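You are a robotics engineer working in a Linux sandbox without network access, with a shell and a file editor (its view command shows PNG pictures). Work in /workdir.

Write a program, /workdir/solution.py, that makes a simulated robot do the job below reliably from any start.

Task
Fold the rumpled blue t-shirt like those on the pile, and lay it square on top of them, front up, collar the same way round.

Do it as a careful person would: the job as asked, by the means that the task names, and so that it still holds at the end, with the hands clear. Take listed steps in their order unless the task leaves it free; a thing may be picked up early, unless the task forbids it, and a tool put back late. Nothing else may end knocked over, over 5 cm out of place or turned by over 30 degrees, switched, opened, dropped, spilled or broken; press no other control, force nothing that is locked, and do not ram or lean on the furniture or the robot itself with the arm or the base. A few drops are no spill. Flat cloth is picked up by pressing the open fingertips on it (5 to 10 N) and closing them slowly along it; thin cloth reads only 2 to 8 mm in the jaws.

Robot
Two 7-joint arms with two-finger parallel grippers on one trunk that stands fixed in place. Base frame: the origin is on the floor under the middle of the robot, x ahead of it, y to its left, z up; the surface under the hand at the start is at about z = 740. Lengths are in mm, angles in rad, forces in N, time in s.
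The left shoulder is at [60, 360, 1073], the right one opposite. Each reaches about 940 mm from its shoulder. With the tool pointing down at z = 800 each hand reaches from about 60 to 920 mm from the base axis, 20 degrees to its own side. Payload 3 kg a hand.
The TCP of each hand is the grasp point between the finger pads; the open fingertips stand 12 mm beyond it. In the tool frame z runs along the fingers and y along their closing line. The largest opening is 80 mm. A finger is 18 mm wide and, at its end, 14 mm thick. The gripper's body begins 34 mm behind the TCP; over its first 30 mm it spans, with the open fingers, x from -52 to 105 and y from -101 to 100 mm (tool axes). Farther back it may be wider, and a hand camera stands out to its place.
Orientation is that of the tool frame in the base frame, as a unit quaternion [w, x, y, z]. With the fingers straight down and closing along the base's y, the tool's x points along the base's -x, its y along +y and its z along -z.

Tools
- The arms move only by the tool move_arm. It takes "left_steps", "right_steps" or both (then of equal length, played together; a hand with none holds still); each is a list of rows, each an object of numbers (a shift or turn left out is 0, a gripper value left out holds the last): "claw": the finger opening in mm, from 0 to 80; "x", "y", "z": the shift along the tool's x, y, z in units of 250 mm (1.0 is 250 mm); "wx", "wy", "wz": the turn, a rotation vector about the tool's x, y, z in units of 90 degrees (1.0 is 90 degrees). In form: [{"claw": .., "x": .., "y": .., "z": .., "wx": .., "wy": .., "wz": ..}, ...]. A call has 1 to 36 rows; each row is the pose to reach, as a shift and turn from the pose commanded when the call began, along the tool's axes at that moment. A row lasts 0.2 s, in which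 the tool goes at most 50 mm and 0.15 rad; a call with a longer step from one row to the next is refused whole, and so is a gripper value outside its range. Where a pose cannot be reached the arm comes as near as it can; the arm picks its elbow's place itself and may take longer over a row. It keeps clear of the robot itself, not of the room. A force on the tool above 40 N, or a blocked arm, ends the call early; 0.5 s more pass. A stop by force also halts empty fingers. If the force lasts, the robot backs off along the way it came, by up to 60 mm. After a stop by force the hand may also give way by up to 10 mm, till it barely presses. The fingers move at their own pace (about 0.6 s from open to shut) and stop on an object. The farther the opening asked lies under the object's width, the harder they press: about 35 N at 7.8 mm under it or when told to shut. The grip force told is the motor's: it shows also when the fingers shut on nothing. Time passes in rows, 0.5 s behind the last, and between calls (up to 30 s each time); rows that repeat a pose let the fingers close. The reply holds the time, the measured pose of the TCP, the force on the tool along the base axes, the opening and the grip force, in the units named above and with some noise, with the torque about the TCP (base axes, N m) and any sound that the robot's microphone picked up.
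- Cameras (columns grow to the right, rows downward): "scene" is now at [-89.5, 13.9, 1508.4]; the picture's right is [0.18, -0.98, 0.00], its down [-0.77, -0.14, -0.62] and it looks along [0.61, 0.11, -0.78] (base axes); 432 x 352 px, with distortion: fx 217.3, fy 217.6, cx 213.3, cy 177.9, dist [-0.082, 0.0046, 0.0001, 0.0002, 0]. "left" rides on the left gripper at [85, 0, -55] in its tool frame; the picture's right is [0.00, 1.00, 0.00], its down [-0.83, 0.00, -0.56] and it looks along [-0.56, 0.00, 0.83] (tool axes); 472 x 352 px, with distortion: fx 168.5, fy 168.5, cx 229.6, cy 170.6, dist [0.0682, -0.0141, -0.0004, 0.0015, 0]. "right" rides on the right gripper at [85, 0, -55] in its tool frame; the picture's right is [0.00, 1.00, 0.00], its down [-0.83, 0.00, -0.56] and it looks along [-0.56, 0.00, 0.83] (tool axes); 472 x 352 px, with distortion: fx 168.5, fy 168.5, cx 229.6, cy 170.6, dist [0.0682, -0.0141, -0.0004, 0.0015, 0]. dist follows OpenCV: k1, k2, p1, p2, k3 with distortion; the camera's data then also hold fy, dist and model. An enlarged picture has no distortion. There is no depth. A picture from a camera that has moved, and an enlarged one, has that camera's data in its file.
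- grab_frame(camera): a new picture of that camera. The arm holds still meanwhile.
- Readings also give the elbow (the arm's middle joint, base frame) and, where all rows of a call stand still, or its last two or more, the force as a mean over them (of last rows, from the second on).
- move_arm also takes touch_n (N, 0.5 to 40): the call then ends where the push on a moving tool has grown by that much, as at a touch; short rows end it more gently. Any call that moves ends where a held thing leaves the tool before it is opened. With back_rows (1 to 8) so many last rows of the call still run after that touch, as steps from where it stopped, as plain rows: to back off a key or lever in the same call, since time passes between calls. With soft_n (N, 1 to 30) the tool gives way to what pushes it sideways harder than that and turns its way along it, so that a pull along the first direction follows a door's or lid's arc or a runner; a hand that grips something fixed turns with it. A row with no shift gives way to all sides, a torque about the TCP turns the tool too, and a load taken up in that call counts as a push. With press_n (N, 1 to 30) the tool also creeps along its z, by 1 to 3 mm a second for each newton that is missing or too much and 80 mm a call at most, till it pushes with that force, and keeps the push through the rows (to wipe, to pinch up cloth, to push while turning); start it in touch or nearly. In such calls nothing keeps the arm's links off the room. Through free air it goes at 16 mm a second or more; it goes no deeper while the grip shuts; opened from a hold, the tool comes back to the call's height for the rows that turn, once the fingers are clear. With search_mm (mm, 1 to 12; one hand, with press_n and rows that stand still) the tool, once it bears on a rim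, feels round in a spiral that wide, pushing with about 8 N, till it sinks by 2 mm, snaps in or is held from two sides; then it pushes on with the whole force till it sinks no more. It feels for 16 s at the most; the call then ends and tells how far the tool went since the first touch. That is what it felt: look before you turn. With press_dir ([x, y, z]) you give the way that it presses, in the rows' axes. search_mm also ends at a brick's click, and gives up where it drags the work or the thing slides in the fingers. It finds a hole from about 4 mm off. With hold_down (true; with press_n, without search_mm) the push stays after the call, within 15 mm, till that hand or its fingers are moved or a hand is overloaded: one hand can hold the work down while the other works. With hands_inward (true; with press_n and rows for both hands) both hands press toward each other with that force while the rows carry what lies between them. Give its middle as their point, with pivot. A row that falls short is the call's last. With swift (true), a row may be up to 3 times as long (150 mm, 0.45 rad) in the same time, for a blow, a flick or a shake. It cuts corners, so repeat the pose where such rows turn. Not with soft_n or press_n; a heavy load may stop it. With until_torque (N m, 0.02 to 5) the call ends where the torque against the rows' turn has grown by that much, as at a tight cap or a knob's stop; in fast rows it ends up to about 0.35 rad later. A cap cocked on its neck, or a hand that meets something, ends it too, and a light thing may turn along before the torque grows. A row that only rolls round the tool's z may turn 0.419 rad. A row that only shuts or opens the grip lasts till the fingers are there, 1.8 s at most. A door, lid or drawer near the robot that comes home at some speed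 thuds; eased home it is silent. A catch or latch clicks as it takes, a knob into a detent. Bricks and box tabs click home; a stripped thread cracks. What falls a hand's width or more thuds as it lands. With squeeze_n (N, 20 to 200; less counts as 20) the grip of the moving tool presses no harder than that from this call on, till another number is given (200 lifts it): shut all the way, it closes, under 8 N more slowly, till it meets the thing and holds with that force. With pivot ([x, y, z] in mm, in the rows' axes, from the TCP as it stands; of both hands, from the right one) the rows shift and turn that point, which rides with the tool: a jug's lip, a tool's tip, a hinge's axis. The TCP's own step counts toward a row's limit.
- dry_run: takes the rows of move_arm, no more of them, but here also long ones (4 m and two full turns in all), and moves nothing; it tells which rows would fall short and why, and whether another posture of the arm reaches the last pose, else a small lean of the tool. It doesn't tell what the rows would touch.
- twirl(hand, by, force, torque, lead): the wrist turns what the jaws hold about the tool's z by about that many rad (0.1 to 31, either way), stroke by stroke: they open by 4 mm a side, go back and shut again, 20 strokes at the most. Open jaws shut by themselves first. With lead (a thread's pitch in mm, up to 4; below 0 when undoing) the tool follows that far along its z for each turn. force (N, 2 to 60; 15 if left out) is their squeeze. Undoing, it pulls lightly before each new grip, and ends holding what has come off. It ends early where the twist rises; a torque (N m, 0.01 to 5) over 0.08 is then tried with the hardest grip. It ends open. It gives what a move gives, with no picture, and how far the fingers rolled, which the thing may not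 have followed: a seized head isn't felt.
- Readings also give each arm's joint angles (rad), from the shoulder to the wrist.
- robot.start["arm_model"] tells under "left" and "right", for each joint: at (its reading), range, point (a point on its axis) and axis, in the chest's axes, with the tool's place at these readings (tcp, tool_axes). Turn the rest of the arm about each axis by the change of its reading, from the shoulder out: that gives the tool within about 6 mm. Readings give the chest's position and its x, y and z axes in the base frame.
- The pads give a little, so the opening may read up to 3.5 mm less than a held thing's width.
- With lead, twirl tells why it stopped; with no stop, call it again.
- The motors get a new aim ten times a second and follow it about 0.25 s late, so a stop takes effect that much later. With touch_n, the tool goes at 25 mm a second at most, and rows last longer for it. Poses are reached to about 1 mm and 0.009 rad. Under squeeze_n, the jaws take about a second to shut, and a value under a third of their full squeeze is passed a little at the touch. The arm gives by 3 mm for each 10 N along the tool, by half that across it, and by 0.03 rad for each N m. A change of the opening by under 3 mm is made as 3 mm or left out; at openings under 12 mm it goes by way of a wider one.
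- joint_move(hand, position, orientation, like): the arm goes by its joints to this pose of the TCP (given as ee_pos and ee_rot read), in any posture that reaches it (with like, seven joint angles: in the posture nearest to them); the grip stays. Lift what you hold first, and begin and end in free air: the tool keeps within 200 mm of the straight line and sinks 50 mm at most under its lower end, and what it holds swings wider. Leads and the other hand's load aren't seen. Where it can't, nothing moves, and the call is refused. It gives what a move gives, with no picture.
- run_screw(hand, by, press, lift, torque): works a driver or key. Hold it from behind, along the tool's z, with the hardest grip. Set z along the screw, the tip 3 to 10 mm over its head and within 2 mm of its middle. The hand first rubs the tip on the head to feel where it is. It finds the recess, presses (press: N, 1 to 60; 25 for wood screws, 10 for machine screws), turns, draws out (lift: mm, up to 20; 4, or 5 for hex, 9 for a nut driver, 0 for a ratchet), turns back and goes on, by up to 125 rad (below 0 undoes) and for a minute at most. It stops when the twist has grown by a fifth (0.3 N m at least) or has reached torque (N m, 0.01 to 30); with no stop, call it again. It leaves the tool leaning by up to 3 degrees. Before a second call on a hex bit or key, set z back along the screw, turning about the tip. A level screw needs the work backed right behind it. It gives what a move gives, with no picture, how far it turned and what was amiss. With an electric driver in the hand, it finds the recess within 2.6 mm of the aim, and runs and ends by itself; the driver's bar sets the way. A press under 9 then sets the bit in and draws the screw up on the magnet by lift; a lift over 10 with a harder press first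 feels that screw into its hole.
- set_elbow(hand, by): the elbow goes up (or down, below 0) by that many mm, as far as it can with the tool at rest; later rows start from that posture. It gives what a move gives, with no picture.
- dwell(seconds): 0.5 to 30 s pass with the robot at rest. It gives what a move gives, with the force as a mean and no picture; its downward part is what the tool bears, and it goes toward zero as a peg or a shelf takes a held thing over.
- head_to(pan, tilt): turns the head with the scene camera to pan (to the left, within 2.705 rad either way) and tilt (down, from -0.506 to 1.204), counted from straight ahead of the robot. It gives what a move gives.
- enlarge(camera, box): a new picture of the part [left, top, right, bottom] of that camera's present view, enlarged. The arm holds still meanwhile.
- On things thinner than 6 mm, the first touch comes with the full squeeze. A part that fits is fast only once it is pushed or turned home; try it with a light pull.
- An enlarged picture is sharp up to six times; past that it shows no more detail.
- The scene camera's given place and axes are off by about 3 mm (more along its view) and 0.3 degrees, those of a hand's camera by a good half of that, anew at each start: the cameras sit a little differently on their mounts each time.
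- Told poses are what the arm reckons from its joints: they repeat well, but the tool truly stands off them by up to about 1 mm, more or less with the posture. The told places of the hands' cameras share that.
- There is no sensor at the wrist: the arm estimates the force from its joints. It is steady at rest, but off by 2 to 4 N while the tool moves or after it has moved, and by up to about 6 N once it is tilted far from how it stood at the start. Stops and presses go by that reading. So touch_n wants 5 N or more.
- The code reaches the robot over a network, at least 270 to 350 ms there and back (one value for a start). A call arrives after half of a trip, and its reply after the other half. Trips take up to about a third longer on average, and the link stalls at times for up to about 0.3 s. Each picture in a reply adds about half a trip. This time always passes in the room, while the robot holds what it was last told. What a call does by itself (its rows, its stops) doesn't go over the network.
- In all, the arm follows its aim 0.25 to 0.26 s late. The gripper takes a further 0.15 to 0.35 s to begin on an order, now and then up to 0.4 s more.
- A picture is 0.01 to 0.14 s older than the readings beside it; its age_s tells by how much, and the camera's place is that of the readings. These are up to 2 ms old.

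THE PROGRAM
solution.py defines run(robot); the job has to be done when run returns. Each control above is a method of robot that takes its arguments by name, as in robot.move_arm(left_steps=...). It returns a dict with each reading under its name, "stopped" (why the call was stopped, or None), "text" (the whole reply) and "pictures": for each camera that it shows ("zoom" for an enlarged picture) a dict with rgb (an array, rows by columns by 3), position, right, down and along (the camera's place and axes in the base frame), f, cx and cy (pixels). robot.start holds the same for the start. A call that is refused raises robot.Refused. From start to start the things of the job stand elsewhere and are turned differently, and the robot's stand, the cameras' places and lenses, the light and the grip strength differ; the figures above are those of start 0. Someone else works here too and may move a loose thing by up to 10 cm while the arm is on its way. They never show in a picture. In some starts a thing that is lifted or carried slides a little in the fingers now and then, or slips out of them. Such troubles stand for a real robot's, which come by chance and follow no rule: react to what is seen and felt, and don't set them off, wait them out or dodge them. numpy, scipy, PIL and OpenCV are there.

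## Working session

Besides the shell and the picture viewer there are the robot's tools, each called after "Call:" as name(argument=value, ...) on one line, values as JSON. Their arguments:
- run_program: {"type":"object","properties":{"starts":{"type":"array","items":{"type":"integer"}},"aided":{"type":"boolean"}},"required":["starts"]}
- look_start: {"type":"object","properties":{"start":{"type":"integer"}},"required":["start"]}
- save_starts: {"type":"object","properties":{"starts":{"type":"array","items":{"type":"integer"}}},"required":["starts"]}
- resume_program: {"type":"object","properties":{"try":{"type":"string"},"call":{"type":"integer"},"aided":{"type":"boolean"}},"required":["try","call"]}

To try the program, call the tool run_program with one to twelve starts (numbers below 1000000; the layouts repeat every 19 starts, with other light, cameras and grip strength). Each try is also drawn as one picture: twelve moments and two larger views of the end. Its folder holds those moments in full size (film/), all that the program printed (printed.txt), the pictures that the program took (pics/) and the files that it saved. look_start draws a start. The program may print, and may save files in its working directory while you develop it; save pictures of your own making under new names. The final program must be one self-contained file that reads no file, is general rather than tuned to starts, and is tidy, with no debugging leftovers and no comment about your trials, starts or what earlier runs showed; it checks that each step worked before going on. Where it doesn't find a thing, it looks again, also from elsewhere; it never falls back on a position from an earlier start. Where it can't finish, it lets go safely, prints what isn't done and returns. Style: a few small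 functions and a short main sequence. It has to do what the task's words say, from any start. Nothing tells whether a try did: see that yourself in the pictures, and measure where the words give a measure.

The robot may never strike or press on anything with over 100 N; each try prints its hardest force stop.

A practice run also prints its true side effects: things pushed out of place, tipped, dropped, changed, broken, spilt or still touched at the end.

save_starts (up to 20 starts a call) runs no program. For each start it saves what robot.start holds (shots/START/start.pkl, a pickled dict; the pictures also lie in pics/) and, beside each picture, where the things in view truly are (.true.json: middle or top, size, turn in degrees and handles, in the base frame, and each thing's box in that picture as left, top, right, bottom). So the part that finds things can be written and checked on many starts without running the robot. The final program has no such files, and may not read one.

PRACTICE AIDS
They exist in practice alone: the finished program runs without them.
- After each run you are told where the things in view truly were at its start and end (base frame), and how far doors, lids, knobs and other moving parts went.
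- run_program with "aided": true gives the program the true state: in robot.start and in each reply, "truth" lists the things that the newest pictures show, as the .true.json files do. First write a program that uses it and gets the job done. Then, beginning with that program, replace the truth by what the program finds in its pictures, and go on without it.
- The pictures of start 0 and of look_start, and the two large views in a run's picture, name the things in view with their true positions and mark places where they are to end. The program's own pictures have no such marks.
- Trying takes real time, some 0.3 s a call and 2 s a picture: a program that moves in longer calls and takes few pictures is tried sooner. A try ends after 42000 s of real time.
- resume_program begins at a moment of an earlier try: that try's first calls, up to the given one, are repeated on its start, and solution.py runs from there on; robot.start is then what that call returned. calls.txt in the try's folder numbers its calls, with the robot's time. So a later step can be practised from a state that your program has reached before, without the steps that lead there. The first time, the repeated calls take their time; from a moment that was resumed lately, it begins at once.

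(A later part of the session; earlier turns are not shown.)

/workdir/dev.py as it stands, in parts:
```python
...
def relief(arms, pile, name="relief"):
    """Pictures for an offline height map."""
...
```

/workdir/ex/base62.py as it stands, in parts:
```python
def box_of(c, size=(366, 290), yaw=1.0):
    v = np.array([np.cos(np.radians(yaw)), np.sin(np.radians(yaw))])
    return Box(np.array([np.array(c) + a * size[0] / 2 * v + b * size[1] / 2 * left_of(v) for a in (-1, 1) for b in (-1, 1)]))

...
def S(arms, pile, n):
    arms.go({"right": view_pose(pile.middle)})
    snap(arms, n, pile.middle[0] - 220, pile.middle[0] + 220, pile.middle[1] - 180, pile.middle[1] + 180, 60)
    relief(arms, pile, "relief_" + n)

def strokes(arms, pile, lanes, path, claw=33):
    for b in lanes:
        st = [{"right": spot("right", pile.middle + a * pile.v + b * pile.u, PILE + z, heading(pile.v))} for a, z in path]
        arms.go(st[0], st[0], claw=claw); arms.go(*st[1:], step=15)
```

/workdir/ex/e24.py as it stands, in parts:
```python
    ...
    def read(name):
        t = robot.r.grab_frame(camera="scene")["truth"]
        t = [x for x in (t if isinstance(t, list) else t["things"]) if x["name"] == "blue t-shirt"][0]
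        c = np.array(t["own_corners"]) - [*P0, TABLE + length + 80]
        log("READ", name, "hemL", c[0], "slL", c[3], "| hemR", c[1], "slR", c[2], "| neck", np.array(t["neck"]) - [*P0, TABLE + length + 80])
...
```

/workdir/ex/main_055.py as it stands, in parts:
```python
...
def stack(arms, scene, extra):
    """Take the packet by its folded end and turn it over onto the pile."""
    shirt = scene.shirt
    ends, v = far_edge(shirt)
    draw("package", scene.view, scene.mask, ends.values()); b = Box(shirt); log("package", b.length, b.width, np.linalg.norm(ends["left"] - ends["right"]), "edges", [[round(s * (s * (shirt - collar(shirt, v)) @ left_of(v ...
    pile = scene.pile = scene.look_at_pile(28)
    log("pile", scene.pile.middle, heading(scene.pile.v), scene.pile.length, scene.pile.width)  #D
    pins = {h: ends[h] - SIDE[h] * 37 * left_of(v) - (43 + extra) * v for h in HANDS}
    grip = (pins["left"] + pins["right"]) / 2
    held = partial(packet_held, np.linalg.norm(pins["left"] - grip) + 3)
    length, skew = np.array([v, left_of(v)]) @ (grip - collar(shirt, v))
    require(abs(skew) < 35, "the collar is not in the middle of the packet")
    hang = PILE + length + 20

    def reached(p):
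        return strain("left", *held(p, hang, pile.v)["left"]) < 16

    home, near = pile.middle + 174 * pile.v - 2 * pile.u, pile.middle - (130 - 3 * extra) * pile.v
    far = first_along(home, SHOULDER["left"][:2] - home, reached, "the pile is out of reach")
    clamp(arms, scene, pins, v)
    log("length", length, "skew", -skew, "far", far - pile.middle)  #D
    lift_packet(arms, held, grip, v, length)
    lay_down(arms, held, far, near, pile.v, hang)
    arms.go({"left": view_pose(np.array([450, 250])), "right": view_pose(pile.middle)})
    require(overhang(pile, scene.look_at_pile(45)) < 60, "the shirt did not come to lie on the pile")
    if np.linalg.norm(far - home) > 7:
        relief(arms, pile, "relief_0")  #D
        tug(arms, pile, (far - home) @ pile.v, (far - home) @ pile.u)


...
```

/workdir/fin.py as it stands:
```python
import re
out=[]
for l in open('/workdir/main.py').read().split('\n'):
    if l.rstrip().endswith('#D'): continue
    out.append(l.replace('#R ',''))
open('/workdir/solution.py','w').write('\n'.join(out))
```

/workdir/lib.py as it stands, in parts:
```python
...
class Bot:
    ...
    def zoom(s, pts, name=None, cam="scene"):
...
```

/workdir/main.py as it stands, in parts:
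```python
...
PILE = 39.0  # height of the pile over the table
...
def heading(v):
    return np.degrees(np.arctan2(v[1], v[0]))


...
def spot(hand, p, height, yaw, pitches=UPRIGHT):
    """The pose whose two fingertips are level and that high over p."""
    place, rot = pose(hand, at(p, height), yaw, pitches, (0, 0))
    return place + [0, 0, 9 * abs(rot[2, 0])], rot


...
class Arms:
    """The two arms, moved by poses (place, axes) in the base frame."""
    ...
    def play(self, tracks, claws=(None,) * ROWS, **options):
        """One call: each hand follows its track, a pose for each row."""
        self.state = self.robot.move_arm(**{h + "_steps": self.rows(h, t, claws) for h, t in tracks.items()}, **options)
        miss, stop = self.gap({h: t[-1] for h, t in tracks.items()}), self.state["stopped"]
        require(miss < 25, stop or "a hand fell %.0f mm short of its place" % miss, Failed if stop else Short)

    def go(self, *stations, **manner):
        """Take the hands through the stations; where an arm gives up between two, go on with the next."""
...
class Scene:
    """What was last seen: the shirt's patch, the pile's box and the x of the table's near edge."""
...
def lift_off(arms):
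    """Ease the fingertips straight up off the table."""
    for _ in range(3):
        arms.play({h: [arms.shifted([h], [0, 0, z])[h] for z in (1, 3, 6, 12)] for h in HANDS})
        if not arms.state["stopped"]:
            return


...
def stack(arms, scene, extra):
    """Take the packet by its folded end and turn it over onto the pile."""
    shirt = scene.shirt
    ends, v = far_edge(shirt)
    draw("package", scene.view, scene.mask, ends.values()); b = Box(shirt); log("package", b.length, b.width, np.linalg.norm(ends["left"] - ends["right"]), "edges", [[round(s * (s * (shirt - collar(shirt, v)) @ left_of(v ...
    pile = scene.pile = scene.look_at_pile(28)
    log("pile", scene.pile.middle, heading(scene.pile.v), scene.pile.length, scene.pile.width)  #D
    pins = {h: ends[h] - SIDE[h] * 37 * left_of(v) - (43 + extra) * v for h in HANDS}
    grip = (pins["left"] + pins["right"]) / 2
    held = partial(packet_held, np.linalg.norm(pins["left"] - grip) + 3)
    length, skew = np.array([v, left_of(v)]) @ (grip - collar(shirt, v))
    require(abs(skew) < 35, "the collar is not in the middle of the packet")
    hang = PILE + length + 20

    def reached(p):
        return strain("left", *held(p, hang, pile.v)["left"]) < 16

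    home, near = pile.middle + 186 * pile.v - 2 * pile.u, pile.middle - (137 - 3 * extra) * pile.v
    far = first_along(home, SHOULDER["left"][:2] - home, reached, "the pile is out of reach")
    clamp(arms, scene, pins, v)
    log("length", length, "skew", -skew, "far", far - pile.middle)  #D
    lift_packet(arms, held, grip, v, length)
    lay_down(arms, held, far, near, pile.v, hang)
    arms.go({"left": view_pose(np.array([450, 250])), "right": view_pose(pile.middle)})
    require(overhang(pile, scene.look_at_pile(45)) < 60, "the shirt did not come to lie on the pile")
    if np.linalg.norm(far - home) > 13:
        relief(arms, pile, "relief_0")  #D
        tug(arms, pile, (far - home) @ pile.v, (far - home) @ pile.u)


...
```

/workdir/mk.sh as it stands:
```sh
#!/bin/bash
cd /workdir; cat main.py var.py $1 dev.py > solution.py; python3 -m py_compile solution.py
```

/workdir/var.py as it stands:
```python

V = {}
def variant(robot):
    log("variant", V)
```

View /workdir/tmp/a.png

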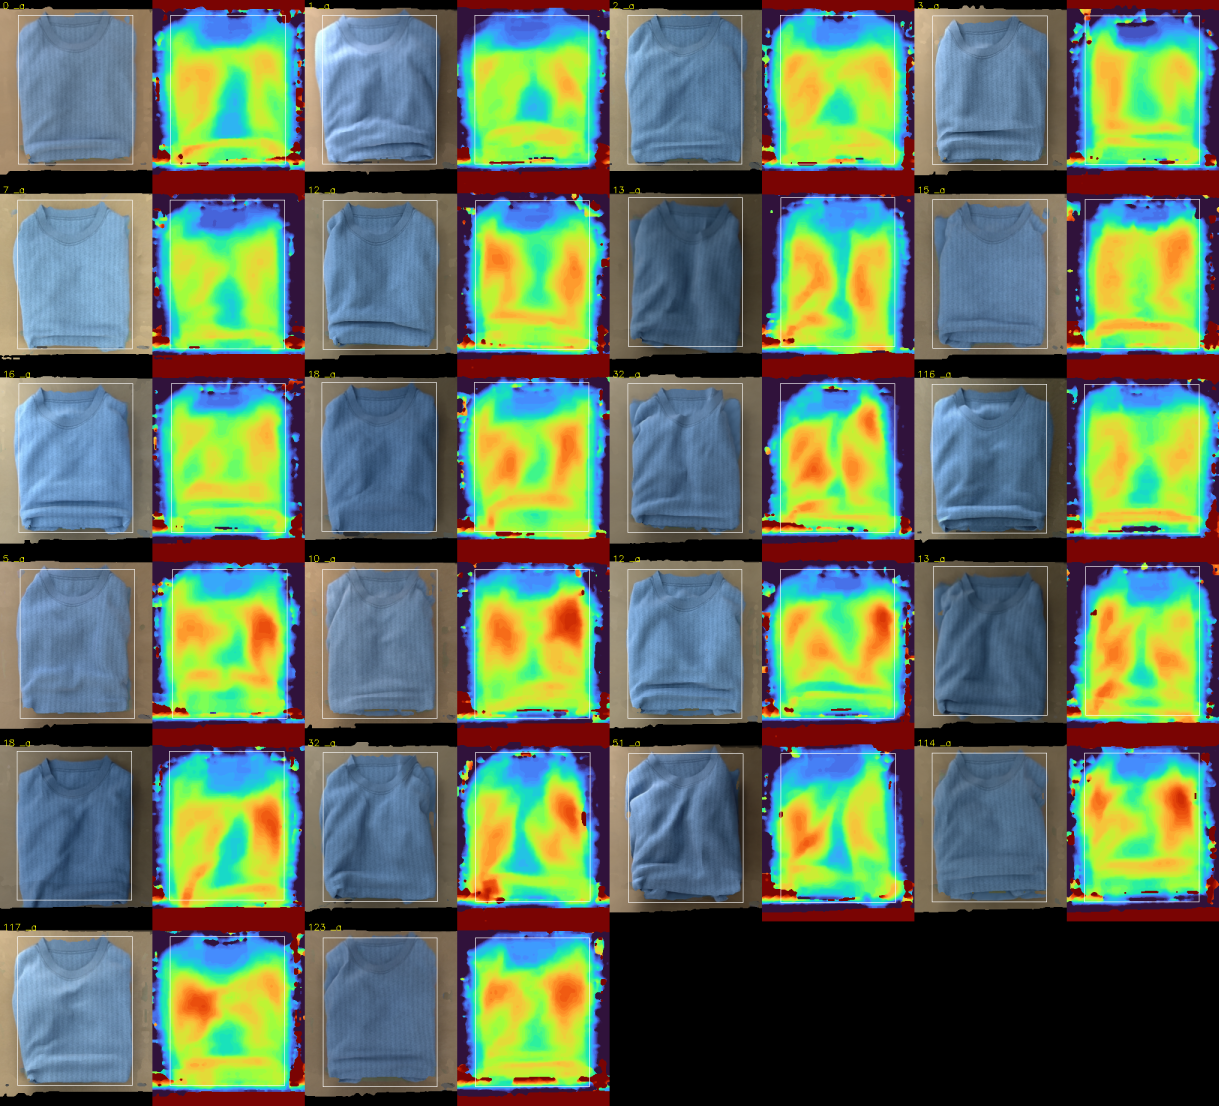

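```bash
cd /workdir; python3 - <<'E'
s=open('main.py').read()
def R(a,b):
    global s
    assert s.count(a)==1,a
    s=s.replace(a,b)
R("pile.middle + 186 * pile.v - 2 * pile.u, pile.middle - (137 - 3 * extra) * pile.v","pile.middle + 174 * pile.v - 2 * pile.u, pile.middle - (130 - 3 * extra) * pile.v")
R("if np.linalg.norm(far - home) > 13:","if np.linalg.norm(far - home) > 7:")
open('main.py','w').write(s)
E
for s in 116 7 16; do grep "^pile" runs/060_start$s/log.txt; grep -n grab_frame runs/060_start$s/calls.txt | tail -3 | tr '\n' ' '; echo; done
cat > ex/e48.py <<'E'

def spread(arms, pile, pin, openings, lanes=(0, 88, -88), force=5):
    for b in lanes:
        def astride(o, z):
            return spot("right", pile.middle + (pin - 7 - o / 2) * pile.v + b * pile.u, PILE + z, heading(pile.v) + 90)
        o0 = openings[0]
        arms.go(*[{"right": astride(o0, z)} for z in (62, 62, 30, 16)], claw=o0, step=30)
        arms.play({"right": [astride(o, 16) for o in openings]}, openings, press_n=force)
        lift_off(arms)
        arms.go({"right": astride(openings[-1], 62)})

def run(robot):
    arms = Arms(robot); scene = Scene(arms)
    pile = scene.pile = box_of((569.9, -386.1), (358, 284))
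    spread(arms, pile, -100, [16] * 5 + list(np.linspace(16, 80, 12)) + [80, 80])
    S(arms, pile, "a")
E
cat ex/base62.py ex/e48.py > tmp/e.py; ./mk.sh tmp/e.py
```

```text
pile [569.9, -386.1] 1.0 357.8 285.3
68:68 158.4 s grab_frame 78:78 179.2 s grab_frame 111:111 257.7 s grab_frame 
pile [469.6, -436.0] 1.0 354.5 281.2
68:68 146.4 s grab_frame 78:78 166.6 s grab_frame 111:111 244.2 s grab_frame 
pile [468.4, -434.4] 1.1 356.8 282.1
68:68 148.3 s grab_frame 78:78 173.8 s grab_frame 111:111 251.3 s grab_frame 
```

Call:
resume_program(try="060_start116", call=78, aided=true)

```text
start 116: the program ran to its end; ended at 226 s after 23 calls; force stops 0; side effects: none; picture: runs/061_start116/film.png
truly, at the start (base frame, mm): blue t-shirt middle [676.0, 109.0, 751.0], its own corners (two of the hem, then the upper outer ends) [[416.0, 324.0, 742.0], [448.0, -116.0, 741.0], [830.0, -140.0, 763.0], [806.0, 350.0, 741.0]], the middle of its top edge [835.0, 105.0, 742.0], 56% lying open; folded blue t-shirt middle [574.0, -384.0, 769.0], turned -89.0 degrees; folded blue t-shirt middle [591.0, -379.0, 749.0], turned -91.0 degrees
truly, at the end (base frame, mm): blue t-shirt middle [548.0, -388.0, 793.0], its own corners (two of the hem, then the upper outer ends) [[653.0, -348.0, 782.0], [640.0, -495.0, 784.0], [597.0, -422.0, 787.0], [603.0, -370.0, 784.0]], the middle of its top edge [739.0, -389.0, 781.0], 29% lying open; folded blue t-shirt middle [574.0, -384.0, 769.0], turned -89.0 degrees; folded blue t-shirt middle [591.0, -379.0, 749.0], turned -91.0 degrees
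```

```bash
cd /workdir; grep "^#" runs/061_start116/log.txt | head -16 | sed -e 's/l\[.*\] r\[/r[/' | cut -c1-90; cat > cmp.sh <<'E'
#!/bin/bash
# cmp.sh RUN:stage ...
cd /workdir; i=0; fs=""
for a in "$@"; do R=_${a#*:} python3 relief.py ${a%%:*} 4 1.1; cp tmp/relief.png tmp/c$i.png; fs="$fs tmp/c$i.png"; i=$((i+1)); done
python3 - $fs <<'P'
import sys,cv2,numpy as np
a=[cv2.imread(f) for f in sys.argv[1:]]; w=a[0].shape[1]//4 if a[0].shape[1]>1500 else a[0].shape[1]
a=[x[:,:w] for x in a]
while len(a)%3 and len(a)>3: a.append(0*a[0])
cv2.imwrite('tmp/a.png',np.vstack([np.hstack(a[i:i+3]) for i in range(0,len(a),3)]))
P
E
chmod +x cmp.sh; ./cmp.sh 060_start116:a 060_start116:c 061:a
```

```text
#1 move_arm t=183.6/1309 r[455,-387,806] F3.6 o16.2 q[-0.1,0.2,0.0,2.7,-0.0,0.2,-1.7]
#2 move_arm t=188.3/1358 r[424,-389,797] F3.6 o79.9 q[-0.1,0.2,0.0,2.8,-0.0,0.2,-1.7]
#3 move_arm t=190.0/1376 r[423,-389,808] F0.7 o79.9 q[-0.1,0.1,0.0,2.8,-0.0,0.2,-1.7]
#4 move_arm t=191.2/1379 r[423,-389,853] F-1.5 o79.9 q[-0.1,-0.0,0.0,2.8,-0.0,0.4,-1.7]
#5 move_arm t=193.7/1388 r[454,-300,808] F3.3 o15.7 q[0.0,0.2,0.1,2.7,-0.0,0.2,-1.4]
#6 move_arm t=198.3/1450 r[421,-300,803] F5.4 o79.9 q[0.1,0.2,0.1,2.8,-0.1,0.2,-1.4]
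#7 move_arm t=200.0/1471 r[421,-301,813] F-0.6 o79.9 q[0.0,0.1,0.1,2.8,-0.1,0.2,-1.4]
#8 move_arm t=201.1/1482 r[421,-300,853] F0.1 o79.9 q[0.0,-0.0,0.1,2.8,0.0,0.4,-1.4]
#9 move_arm t=203.9/1490 r[457,-477,809] F1.0 o15.7 q[-0.2,0.2,-0.1,2.7,0.1,0.3,-1.9]
#10 move_arm t=208.6/1553 r[425,-476,801] F6.3 o79.9 q[-0.2,0.2,-0.1,2.8,0.1,0.2,-1.9]
#11 move_arm t=210.2/1577 r[424,-477,812] F1.4 o79.6 q[-0.2,0.1,-0.1,2.8,0.0,0.2,-1.9]
#12 move_arm t=211.3/1589 r[424,-476,853] F-2.5 o79.6 q[-0.2,-0.0,-0.1,2.8,-0.0,0.4,-1.9]
#13 move_arm t=214.5/1591 r[639,-387,1125] F0.2 o79.6 q[-0.1,0.2,0.0,1.6,-0.0,1.6,-0.0]
#16 move_arm t=217.3/1594 r[606,-277,1145] F-1.2 o79.6 q[0.0,0.1,0.1,1.7,0.0,1.6,0.1]
#17 move_arm t=219.8/1596 r[698,-386,1144] F-1.0 o79.6 q[-0.1,0.5,0.0,1.2,-0.0,1.8,-0.0]
#18 move_arm t=222.2/1597 r[607,-496,1146] F1.5 o79.6 q[-0.2,0.2,-0.0,1.6,-0.0,1.6,-0.2]
116 far-8 near-2 L+6 R+17 | h 28 sd 7.1 max 40 steep 9% | L 126 134 140 147 146 141 137 | R 136 144 147 154 159 154 148
116 far-8 near+1 L+3 R+13 | h 23 sd 6.9 max 35 steep 6% | L 125 135 140 146 144 138 135 | R 138 147 151 154 154 148 147
116 far-11 near+4 L+4 R+17 | h 26 sd 6.8 max 40 steep 7% | L 126 134 140 147 144 138 135 | R 135 147 153 157 160 156 148
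```

View /workdir/tmp/a.png

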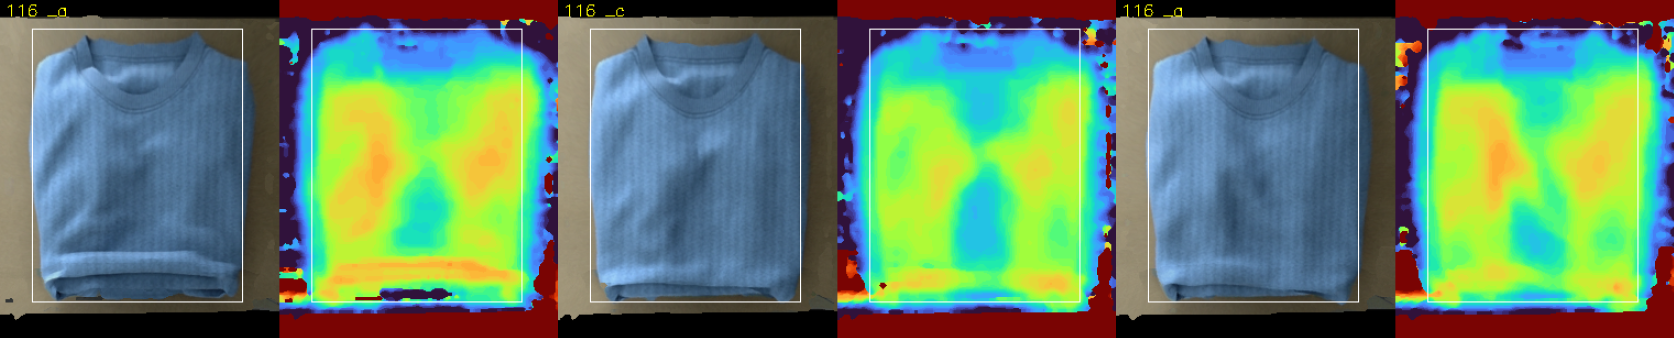

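```bash
cd /workdir; cat > ex/e49.py <<'E'

def run(robot):
    arms = Arms(robot); scene = Scene(arms)
    pile = scene.pile = box_of((569.9, -386.1), (358, 284))
    strokes(arms, pile, (0, 88, -88), ((-135, 62), (-141, 24), (-178, 15), (-205, 13), (-215, 62)))
    S(arms, pile, "a")
    zoom(arms, "x", (150, 20, 330, 150))
    strokes(arms, pile, (0, 88, -88), ((-150, 62), (-156, 18), (-178, 12), (-205, 9), (-215, 62)))
    S(arms, pile, "b")
E
cat ex/base62.py ex/e49.py > tmp/e.py; ./mk.sh tmp/e.py
```

```text
(no output)
```

Call:
resume_program(try="060_start116", call=78, aided=true)

```text
start 116: the program ran to its end; ended at 242 s after 35 calls; force stops 0; side effects: none; picture: runs/062_start116/film.png
truly, at the start (base frame, mm): blue t-shirt middle [676.0, 109.0, 751.0], its own corners (two of the hem, then the upper outer ends) [[416.0, 324.0, 742.0], [448.0, -116.0, 741.0], [830.0, -140.0, 763.0], [806.0, 350.0, 741.0]], the middle of its top edge [835.0, 105.0, 742.0], 56% lying open; folded blue t-shirt middle [574.0, -384.0, 769.0], turned -89.0 degrees; folded blue t-shirt middle [591.0, -379.0, 749.0], turned -91.0 degrees
truly, at the end (base frame, mm): blue t-shirt middle [545.0, -388.0, 793.0], its own corners (two of the hem, then the upper outer ends) [[652.0, -350.0, 782.0], [639.0, -495.0, 784.0], [597.0, -423.0, 787.0], [603.0, -370.0, 785.0]], the middle of its top edge [736.0, -392.0, 781.0], 29% lying open; folded blue t-shirt middle [574.0, -384.0, 769.0], turned -89.0 degrees; folded blue t-shirt middle [591.0, -379.0, 749.0], turned -91.0 degrees
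```

```bash
cd /workdir; ./cmp.sh 062:a 062:b; ls runs/062_start116/*.png;  python3 -c "
import cv2,numpy as np,glob
a=cv2.imread('/workdir/tmp/a.png'); b=[cv2.imread(f) for f in sorted(glob.glob('/workdir/runs/062_start116/s0*.png'))]
b=np.hstack([cv2.resize(x,(a.shape[1]//2,int(x.shape[0]*a.shape[1]/2/x.shape[1]))) for x in b]); cv2.imwrite('/workdir/tmp/a.png',np.vstack([a[:,:b.shape[1]],b]))"
```

```text
116 far-11 near+5 L+4 R+17 | h 26 sd 6.8 max 38 steep 6% | L 131 135 141 146 144 138 135 | R 141 147 153 157 160 159 150
116 far-16 near+8 L+4 R+17 | h 25 sd 6.5 max 38 steep 6% | L 132 138 143 147 143 135 131 | R 141 147 156 160 159 159 133
runs/062_start116/film.png
runs/062_start116/s009_a.png
runs/062_start116/s023_b.png
runs/062_start116/z015_x.png
```

View /workdir/tmp/a.png

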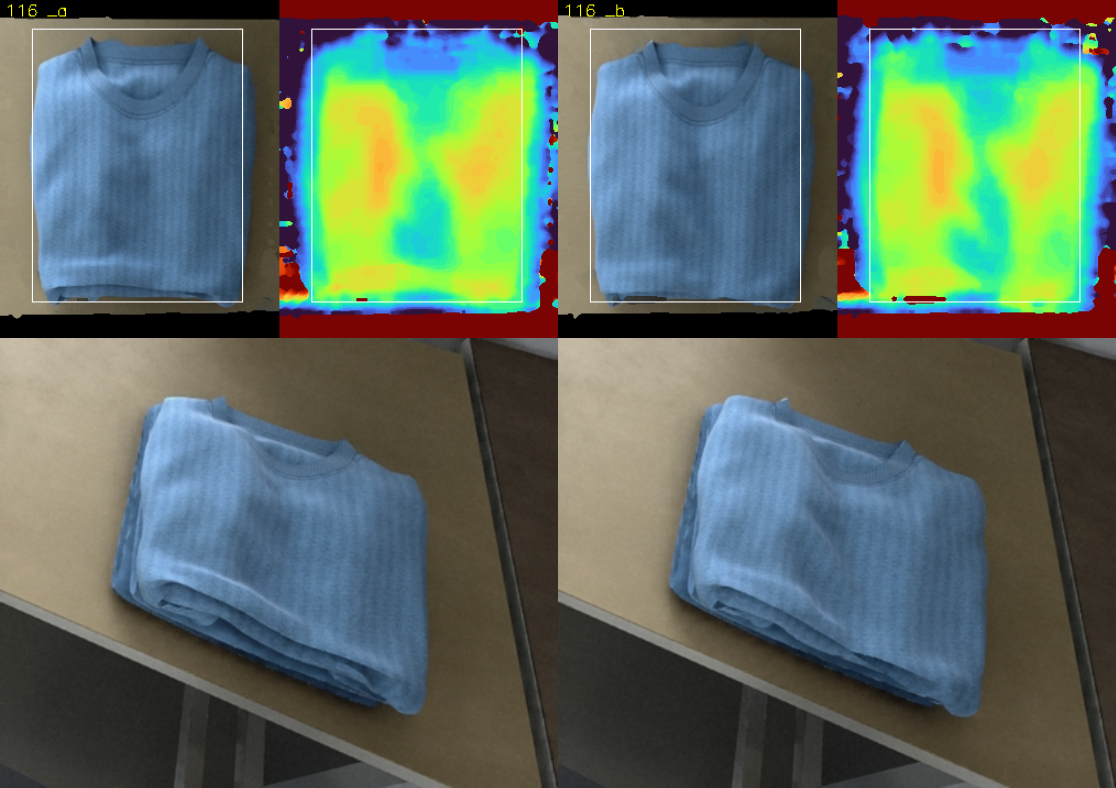

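```bash
cd /workdir; python3 fin.py; python3 -m py_compile solution.py; grep -nE "log\(|draw\(|snap\(|relief|V\.get|#D|#R|variant|_tb" solution.py; python3 -m pyflakes solution.py 2>&1 | head; wc -l solution.py; cp solution.py ex/final_063.py; cp main.py ex/main_063.py; cat tmp/end47.py
```

```text
python3.13: No module named pyflakes
631 solution.py
import sys, glob, json, numpy as np, cv2
import importlib.util
spec=importlib.util.spec_from_file_location('sol','/workdir/ex/final_047.py'); S=importlib.util.module_from_spec(spec); spec.loader.exec_module(S)
from PIL import Image
run=sys.argv[1]; out=sys.argv[2]
starts=[int(a) for a in sys.argv[3:]]
PC={1:(474,-334),14:(474,-334),0:(524,-384),9:(474,-384),6:(474,-384),13:(524,-484),2:(574,-384),3:(474,-484),11:(474,-484),17:(474,-484),4:(474,-434),15:(524,-434)}
def load(p):
    j=json.load(open(p[:-4]+'.json'))
    d={k:(np.array(v) if isinstance(v,list) else v) for k,v in j.items()}
    d['rgb']=np.array(Image.open(p).convert('RGB'))
    return d
K=1.2
def rect(pic,c,h):
    a=np.arange(250,-250,-1/K); b=np.arange(200,-200,-1/K)
    A,B=np.meshgrid(a,b,indexing='ij')
    P=np.dstack([c[0]+A,c[1]+B,np.full(A.shape,740.+h)])
    u,v=S.project(pic,P)
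    return cv2.remap(pic['rgb'],u.astype(np.float32),v.astype(np.float32),cv2.INTER_CUBIC)
tiles=[]
for s in starts:
    ps=sorted(glob.glob(f'/workdir/runs/{run}_start{s}/pics/*_right.png'))
    pic=load(ps[-1]); c=np.array(PC[s%19],float)
    im=rect(pic,c,45).copy()
    th=np.radians(1); v=np.array([np.cos(th),np.sin(th)]); u=S.left_of(v)
    for m,col in ((0,(255,255,0)),(15,(255,0,0))):
        pts=[i*(186+m)*v+j*(143+m)*u for i,j in ((1,1),(1,-1),(-1,-1),(-1,1))]
        pts=np.array([[(200-p[1])*K,(250-p[0])*K] for p in pts]).round().astype(np.int32)
        for i in range(4):
            p,q=pts[i],pts[(i+1)%4]
            for t in np.linspace(0,1,40):
                cv2.circle(im,tuple(int(x) for x in p+(q-p)*t),1,col,-1)
    cv2.putText(im,str(s),(5,22),0,0.8,(255,255,255),2)
    tiles.append(im)
n=3
while len(tiles)%n: tiles.append(np.zeros_like(tiles[0]))
Image.fromarray(np.vstack([np.hstack(tiles[i:i+n]) for i in range(0,len(tiles),n)])).save(out)
```

Call:
run_program(starts=[200,201,202,203,204,205,206,207,208,209,210,211])

```text
start 200: the program ran to its end; ended at 238 s after 100 calls; force stops 0; side effects: none; picture: runs/063_start200/film.png
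truly, at the start (base frame, mm): blue t-shirt middle [682.0, 77.0, 751.0], its own corners (two of the hem, then the upper outer ends) [[425.0, 295.0, 742.0], [452.0, -146.0, 741.0], [834.0, -173.0, 762.0], [814.0, 317.0, 741.0]], the middle of its top edge [841.0, 72.0, 742.0], 56% lying open; folded blue t-shirt middle [574.0, -384.0, 769.0], turned -89.0 degrees; folded blue t-shirt middle [591.0, -379.0, 749.0], turned -91.0 degrees
truly, at the end (base frame, mm): blue t-shirt middle [563.0, -385.0, 791.0], its own corners (two of the hem, then the upper outer ends) [[596.0, -323.0, 790.0], [651.0, -468.0, 796.0], [605.0, -453.0, 780.0], [642.0, -342.0, 791.0]], the middle of its top edge [766.0, -404.0, 771.0], 30% lying open; folded blue t-shirt middle [573.0, -384.0, 769.0], turned -89.0 degrees; folded blue t-shirt middle [591.0, -379.0, 749.0], turned -91.0 degrees
The shirt lies folded on the pile.

start 201: the program ran to its end; ended at 252 s after 102 calls; force stops 0; side effects: none; picture: runs/063_start201/film.png
truly, at the start (base frame, mm): blue t-shirt middle [534.0, -46.0, 751.0], its own corners (two of the hem, then the upper outer ends) [[284.0, 180.0, 742.0], [296.0, -261.0, 741.0], [676.0, -305.0, 760.0], [674.0, 189.0, 741.0]], the middle of its top edge [692.0, -57.0, 742.0], 56% lying open; folded blue t-shirt middle [474.0, -484.0, 769.0], turned -89.0 degrees; folded blue t-shirt middle [491.0, -479.0, 749.0], turned -91.0 degrees
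truly, at the end (base frame, mm): blue t-shirt middle [454.0, -472.0, 791.0], its own corners (two of the hem, then the upper outer ends) [[526.0, -436.0, 781.0], [534.0, -548.0, 781.0], [478.0, -517.0, 780.0], [462.0, -458.0, 780.0]], the middle of its top edge [648.0, -466.0, 781.0], 28% lying open; folded blue t-shirt middle [474.0, -484.0, 769.0], turned -89.0 degrees; folded blue t-shirt middle [491.0, -479.0, 749.0], turned -91.0 degrees
The shirt lies folded on the pile.

start 202: the program ran to its end; ended at 250 s after 101 calls; force stops 0; side effects: none; picture: runs/063_start202/film.png
truly, at the start (base frame, mm): blue t-shirt middle [573.0, -21.0, 751.0], its own corners (two of the hem, then the upper outer ends) [[324.0, 207.0, 742.0], [333.0, -235.0, 741.0], [714.0, -278.0, 762.0], [714.0, 213.0, 741.0]], the middle of its top edge [731.0, -33.0, 742.0], 56% lying open; folded blue t-shirt middle [474.0, -484.0, 769.0], turned -89.0 degrees; folded blue t-shirt middle [491.0, -479.0, 749.0], turned -91.0 degrees
truly, at the end (base frame, mm): blue t-shirt middle [456.0, -480.0, 792.0], its own corners (two of the hem, then the upper outer ends) [[556.0, -464.0, 781.0], [533.0, -535.0, 781.0], [499.0, -598.0, 780.0], [512.0, -483.0, 787.0]], the middle of its top edge [654.0, -461.0, 781.0], 28% lying open; folded blue t-shirt middle [474.0, -484.0, 769.0], turned -89.0 degrees; folded blue t-shirt middle [491.0, -479.0, 749.0], turned -91.0 degrees
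The shirt lies folded on the pile.

start 203: the program ran to its end; ended at 253 s after 105 calls; force stops 0; side effects: none; picture: runs/063_start203/film.png
truly, at the start (base frame, mm): blue t-shirt middle [622.0, -20.0, 751.0], its own corners (two of the hem, then the upper outer ends) [[361.0, 193.0, 742.0], [395.0, -247.0, 741.0], [778.0, -268.0, 763.0], [750.0, 222.0, 741.0]], the middle of its top edge [781.0, -23.0, 742.0], 56% lying open; folded blue t-shirt middle [524.0, -484.0, 769.0], turned -89.0 degrees; folded blue t-shirt middle [541.0, -479.0, 749.0], turned -91.0 degrees
truly, at the end (base frame, mm): blue t-shirt middle [492.0, -481.0, 791.0], its own corners (two of the hem, then the upper outer ends) [[565.0, -430.0, 782.0], [573.0, -539.0, 792.0], [538.0, -571.0, 780.0], [530.0, -455.0, 780.0]], the middle of its top edge [699.0, -489.0, 781.0], 30% lying open; folded blue t-shirt middle [524.0, -484.0, 769.0], turned -89.0 degrees; folded blue t-shirt middle [541.0, -479.0, 749.0], turned -91.0 degrees
The shirt lies folded on the pile.

start 204: the program ran to its end; ended at 244 s after 101 calls; force stops 0; side effects: none; picture: runs/063_start204/film.png
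truly, at the start (base frame, mm): blue t-shirt middle [550.0, 163.0, 751.0], its own corners (two of the hem, then the upper outer ends) [[289.0, 377.0, 742.0], [323.0, -63.0, 741.0], [705.0, -85.0, 763.0], [679.0, 405.0, 741.0]], the middle of its top edge [709.0, 160.0, 742.0], 55% lying open; folded blue t-shirt middle [474.0, -334.0, 769.0], turned -89.0 degrees; folded blue t-shirt middle [491.0, -329.0, 749.0], turned -91.0 degrees
truly, at the end (base frame, mm): blue t-shirt middle [455.0, -335.0, 791.0], its own corners (two of the hem, then the upper outer ends) [[507.0, -253.0, 785.0], [548.0, -381.0, 789.0], [518.0, -465.0, 780.0], [507.0, -293.0, 781.0]], the middle of its top edge [650.0, -331.0, 781.0], 30% lying open; folded blue t-shirt middle [474.0, -334.0, 769.0], turned -89.0 degrees; folded blue t-shirt middle [491.0, -329.0, 749.0], turned -91.0 degrees
The shirt lies folded on the pile.

start 205: the program ran to its end; ended at 250 s after 101 calls; force stops 0; side effects: none; picture: runs/063_start205/film.png
truly, at the start (base frame, mm): blue t-shirt middle [610.0, 40.0, 751.0], its own corners (two of the hem, then the upper outer ends) [[360.0, 267.0, 742.0], [371.0, -174.0, 741.0], [752.0, -216.0, 763.0], [751.0, 274.0, 741.0]], the middle of its top edge [768.0, 29.0, 742.0], 56% lying open; folded blue t-shirt middle [524.0, -434.0, 769.0], turned -89.0 degrees; folded blue t-shirt middle [541.0, -429.0, 749.0], turned -91.0 degrees
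truly, at the end (base frame, mm): blue t-shirt middle [501.0, -426.0, 791.0], its own corners (two of the hem, then the upper outer ends) [[567.0, -398.0, 784.0], [578.0, -491.0, 785.0], [557.0, -524.0, 780.0], [540.0, -435.0, 780.0]], the middle of its top edge [703.0, -406.0, 781.0], 29% lying open; folded blue t-shirt middle [524.0, -434.0, 769.0], turned -89.0 degrees; folded blue t-shirt middle [541.0, -429.0, 749.0], turned -91.0 degrees
The shirt lies folded on the pile.

start 206: the program ran to its end; ended at 262 s after 107 calls; force stops 0; side effects: none; picture: runs/063_start206/film.png
truly, at the start (base frame, mm): blue t-shirt middle [563.0, 74.0, 751.0], its own corners (two of the hem, then the upper outer ends) [[299.0, 283.0, 742.0], [339.0, -156.0, 741.0], [722.0, -173.0, 763.0], [688.0, 317.0, 741.0]], the middle of its top edge [722.0, 73.0, 742.0], 56% lying open; folded blue t-shirt middle [474.0, -434.0, 769.0], turned -89.0 degrees; folded blue t-shirt middle [491.0, -429.0, 749.0], turned -91.0 degrees
truly, at the end (base frame, mm): blue t-shirt middle [436.0, -432.0, 791.0], its own corners (two of the hem, then the upper outer ends) [[501.0, -390.0, 786.0], [508.0, -513.0, 782.0], [449.0, -462.0, 790.0], [504.0, -415.0, 780.0]], the middle of its top edge [634.0, -422.0, 781.0], 30% lying open; folded blue t-shirt middle [474.0, -434.0, 769.0], turned -89.0 degrees; folded blue t-shirt middle [491.0, -429.0, 749.0], turned -91.0 degrees
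The shirt lies folded on the pile.

start 207: the program ran to its end; ended at 244 s after 101 calls; force stops 0; side effects: none; picture: runs/063_start207/film.png
truly, at the start (base frame, mm): blue t-shirt middle [561.0, -9.0, 751.0], its own corners (two of the hem, then the upper outer ends) [[301.0, 205.0, 742.0], [333.0, -235.0, 741.0], [716.0, -258.0, 762.0], [690.0, 232.0, 741.0]], the middle of its top edge [720.0, -12.0, 742.0], 55% lying open; folded blue t-shirt middle [474.0, -484.0, 769.0], turned -89.0 degrees; folded blue t-shirt middle [491.0, -479.0, 749.0], turned -91.0 degrees
truly, at the end (base frame, mm): blue t-shirt middle [450.0, -481.0, 792.0], its own corners (two of the hem, then the upper outer ends) [[493.0, -448.0, 784.0], [546.0, -538.0, 787.0], [472.0, -487.0, 780.0], [480.0, -443.0, 780.0]], the middle of its top edge [652.0, -474.0, 781.0], 29% lying open; folded blue t-shirt middle [474.0, -484.0, 769.0], turned -89.0 degrees; folded blue t-shirt middle [491.0, -479.0, 749.0], turned -91.0 degrees
The shirt lies folded on the pile.

start 208: the program ran to its end; ended at 246 s after 102 calls; force stops 1, the hardest at 49 N; side effects: none; picture: runs/063_start208/film.png
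truly, at the start (base frame, mm): blue t-shirt middle [552.0, 22.0, 751.0], its own corners (two of the hem, then the upper outer ends) [[305.0, 251.0, 742.0], [310.0, -190.0, 741.0], [691.0, -236.0, 763.0], [696.0, 254.0, 741.0]], the middle of its top edge [710.0, 8.0, 742.0], 56% lying open; folded blue t-shirt middle [474.0, -434.0, 769.0], turned -89.0 degrees; folded blue t-shirt middle [491.0, -429.0, 749.0], turned -91.0 degrees
truly, at the end (base frame, mm): blue t-shirt middle [445.0, -433.0, 792.0], its own corners (two of the hem, then the upper outer ends) [[524.0, -410.0, 781.0], [529.0, -496.0, 783.0], [479.0, -466.0, 790.0], [489.0, -366.0, 783.0]], the middle of its top edge [643.0, -421.0, 781.0], 29% lying open; folded blue t-shirt middle [474.0, -434.0, 769.0], turned -89.0 degrees; folded blue t-shirt middle [491.0, -429.0, 749.0], turned -91.0 degrees
The shirt lies folded on the pile.

start 209: the program ran to its end; ended at 238 s after 101 calls; force stops 0; side effects: none; picture: runs/063_start209/film.png
truly, at the start (base frame, mm): blue t-shirt middle [578.0, 74.0, 751.0], its own corners (two of the hem, then the upper outer ends) [[332.0, 305.0, 742.0], [336.0, -136.0, 741.0], [716.0, -185.0, 762.0], [723.0, 306.0, 741.0]], the middle of its top edge [736.0, 60.0, 742.0], 56% lying open; folded blue t-shirt middle [524.0, -384.0, 769.0], turned -89.0 degrees; folded blue t-shirt middle [541.0, -379.0, 749.0], turned -91.0 degrees
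truly, at the end (base frame, mm): blue t-shirt middle [506.0, -378.0, 791.0], its own corners (two of the hem, then the upper outer ends) [[587.0, -333.0, 783.0], [587.0, -432.0, 781.0], [519.0, -411.0, 780.0], [567.0, -340.0, 780.0]], the middle of its top edge [699.0, -358.0, 781.0], 30% lying open; folded blue t-shirt middle [524.0, -384.0, 769.0], turned -89.0 degrees; folded blue t-shirt middle [541.0, -379.0, 749.0], turned -91.0 degrees
The shirt lies folded on the pile.

start 210: the program ran to its end; ended at 240 s after 101 calls; force stops 0; side effects: none; picture: runs/063_start210/film.png
truly, at the start (base frame, mm): blue t-shirt middle [539.0, 136.0, 751.0], its own corners (two of the hem, then the upper outer ends) [[289.0, 362.0, 742.0], [300.0, -79.0, 741.0], [681.0, -120.0, 762.0], [679.0, 371.0, 741.0]], the middle of its top edge [697.0, 125.0, 742.0], 55% lying open; folded blue t-shirt middle [474.0, -334.0, 769.0], turned -89.0 degrees; folded blue t-shirt middle [491.0, -329.0, 749.0], turned -91.0 degrees
truly, at the end (base frame, mm): blue t-shirt middle [450.0, -329.0, 791.0], its own corners (two of the hem, then the upper outer ends) [[506.0, -288.0, 788.0], [517.0, -382.0, 790.0], [495.0, -409.0, 780.0], [526.0, -324.0, 786.0]], the middle of its top edge [654.0, -314.0, 781.0], 29% lying open; folded blue t-shirt middle [474.0, -334.0, 769.0], turned -89.0 degrees; folded blue t-shirt middle [491.0, -329.0, 749.0], turned -91.0 degrees
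The shirt lies folded on the pile.

start 211: the program ran to its end; ended at 236 s after 102 calls; force stops 0; side effects: none; picture: runs/063_start211/film.png
truly, at the start (base frame, mm): blue t-shirt middle [676.0, 109.0, 751.0], its own corners (two of the hem, then the upper outer ends) [[416.0, 324.0, 742.0], [448.0, -116.0, 741.0], [830.0, -140.0, 763.0], [806.0, 350.0, 741.0]], the middle of its top edge [835.0, 105.0, 742.0], 56% lying open; folded blue t-shirt middle [574.0, -384.0, 769.0], turned -89.0 degrees; folded blue t-shirt middle [591.0, -379.0, 749.0], turned -91.0 degrees
truly, at the end (base frame, mm): blue t-shirt middle [534.0, -385.0, 790.0], its own corners (two of the hem, then the upper outer ends) [[573.0, -333.0, 792.0], [594.0, -456.0, 784.0], [626.0, -398.0, 785.0], [619.0, -362.0, 789.0]], the middle of its top edge [731.0, -391.0, 781.0], 30% lying open; folded blue t-shirt middle [574.0, -384.0, 769.0], turned -89.0 degrees; folded blue t-shirt middle [591.0, -379.0, 749.0], turned -91.0 degrees
Not done: make it smooth and square. Stopped because the shirt stands 36 mm over the pile's edge.
```

```bash
cd /workdir; sed -i 's/^PC={1:/PC={5:(474,-434),7:(474,-434),16:(474,-434),18:(474,-434),8:(474,-384),10:(574,-384),12:(474,-484),1:/; s/^n=3/n=4/; s/^K=1.2/K=1.1/' tmp/end47.py; python3 tmp/end47.py 063 tmp/out.png $(seq 200 211)
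```

```text
(no output)
```

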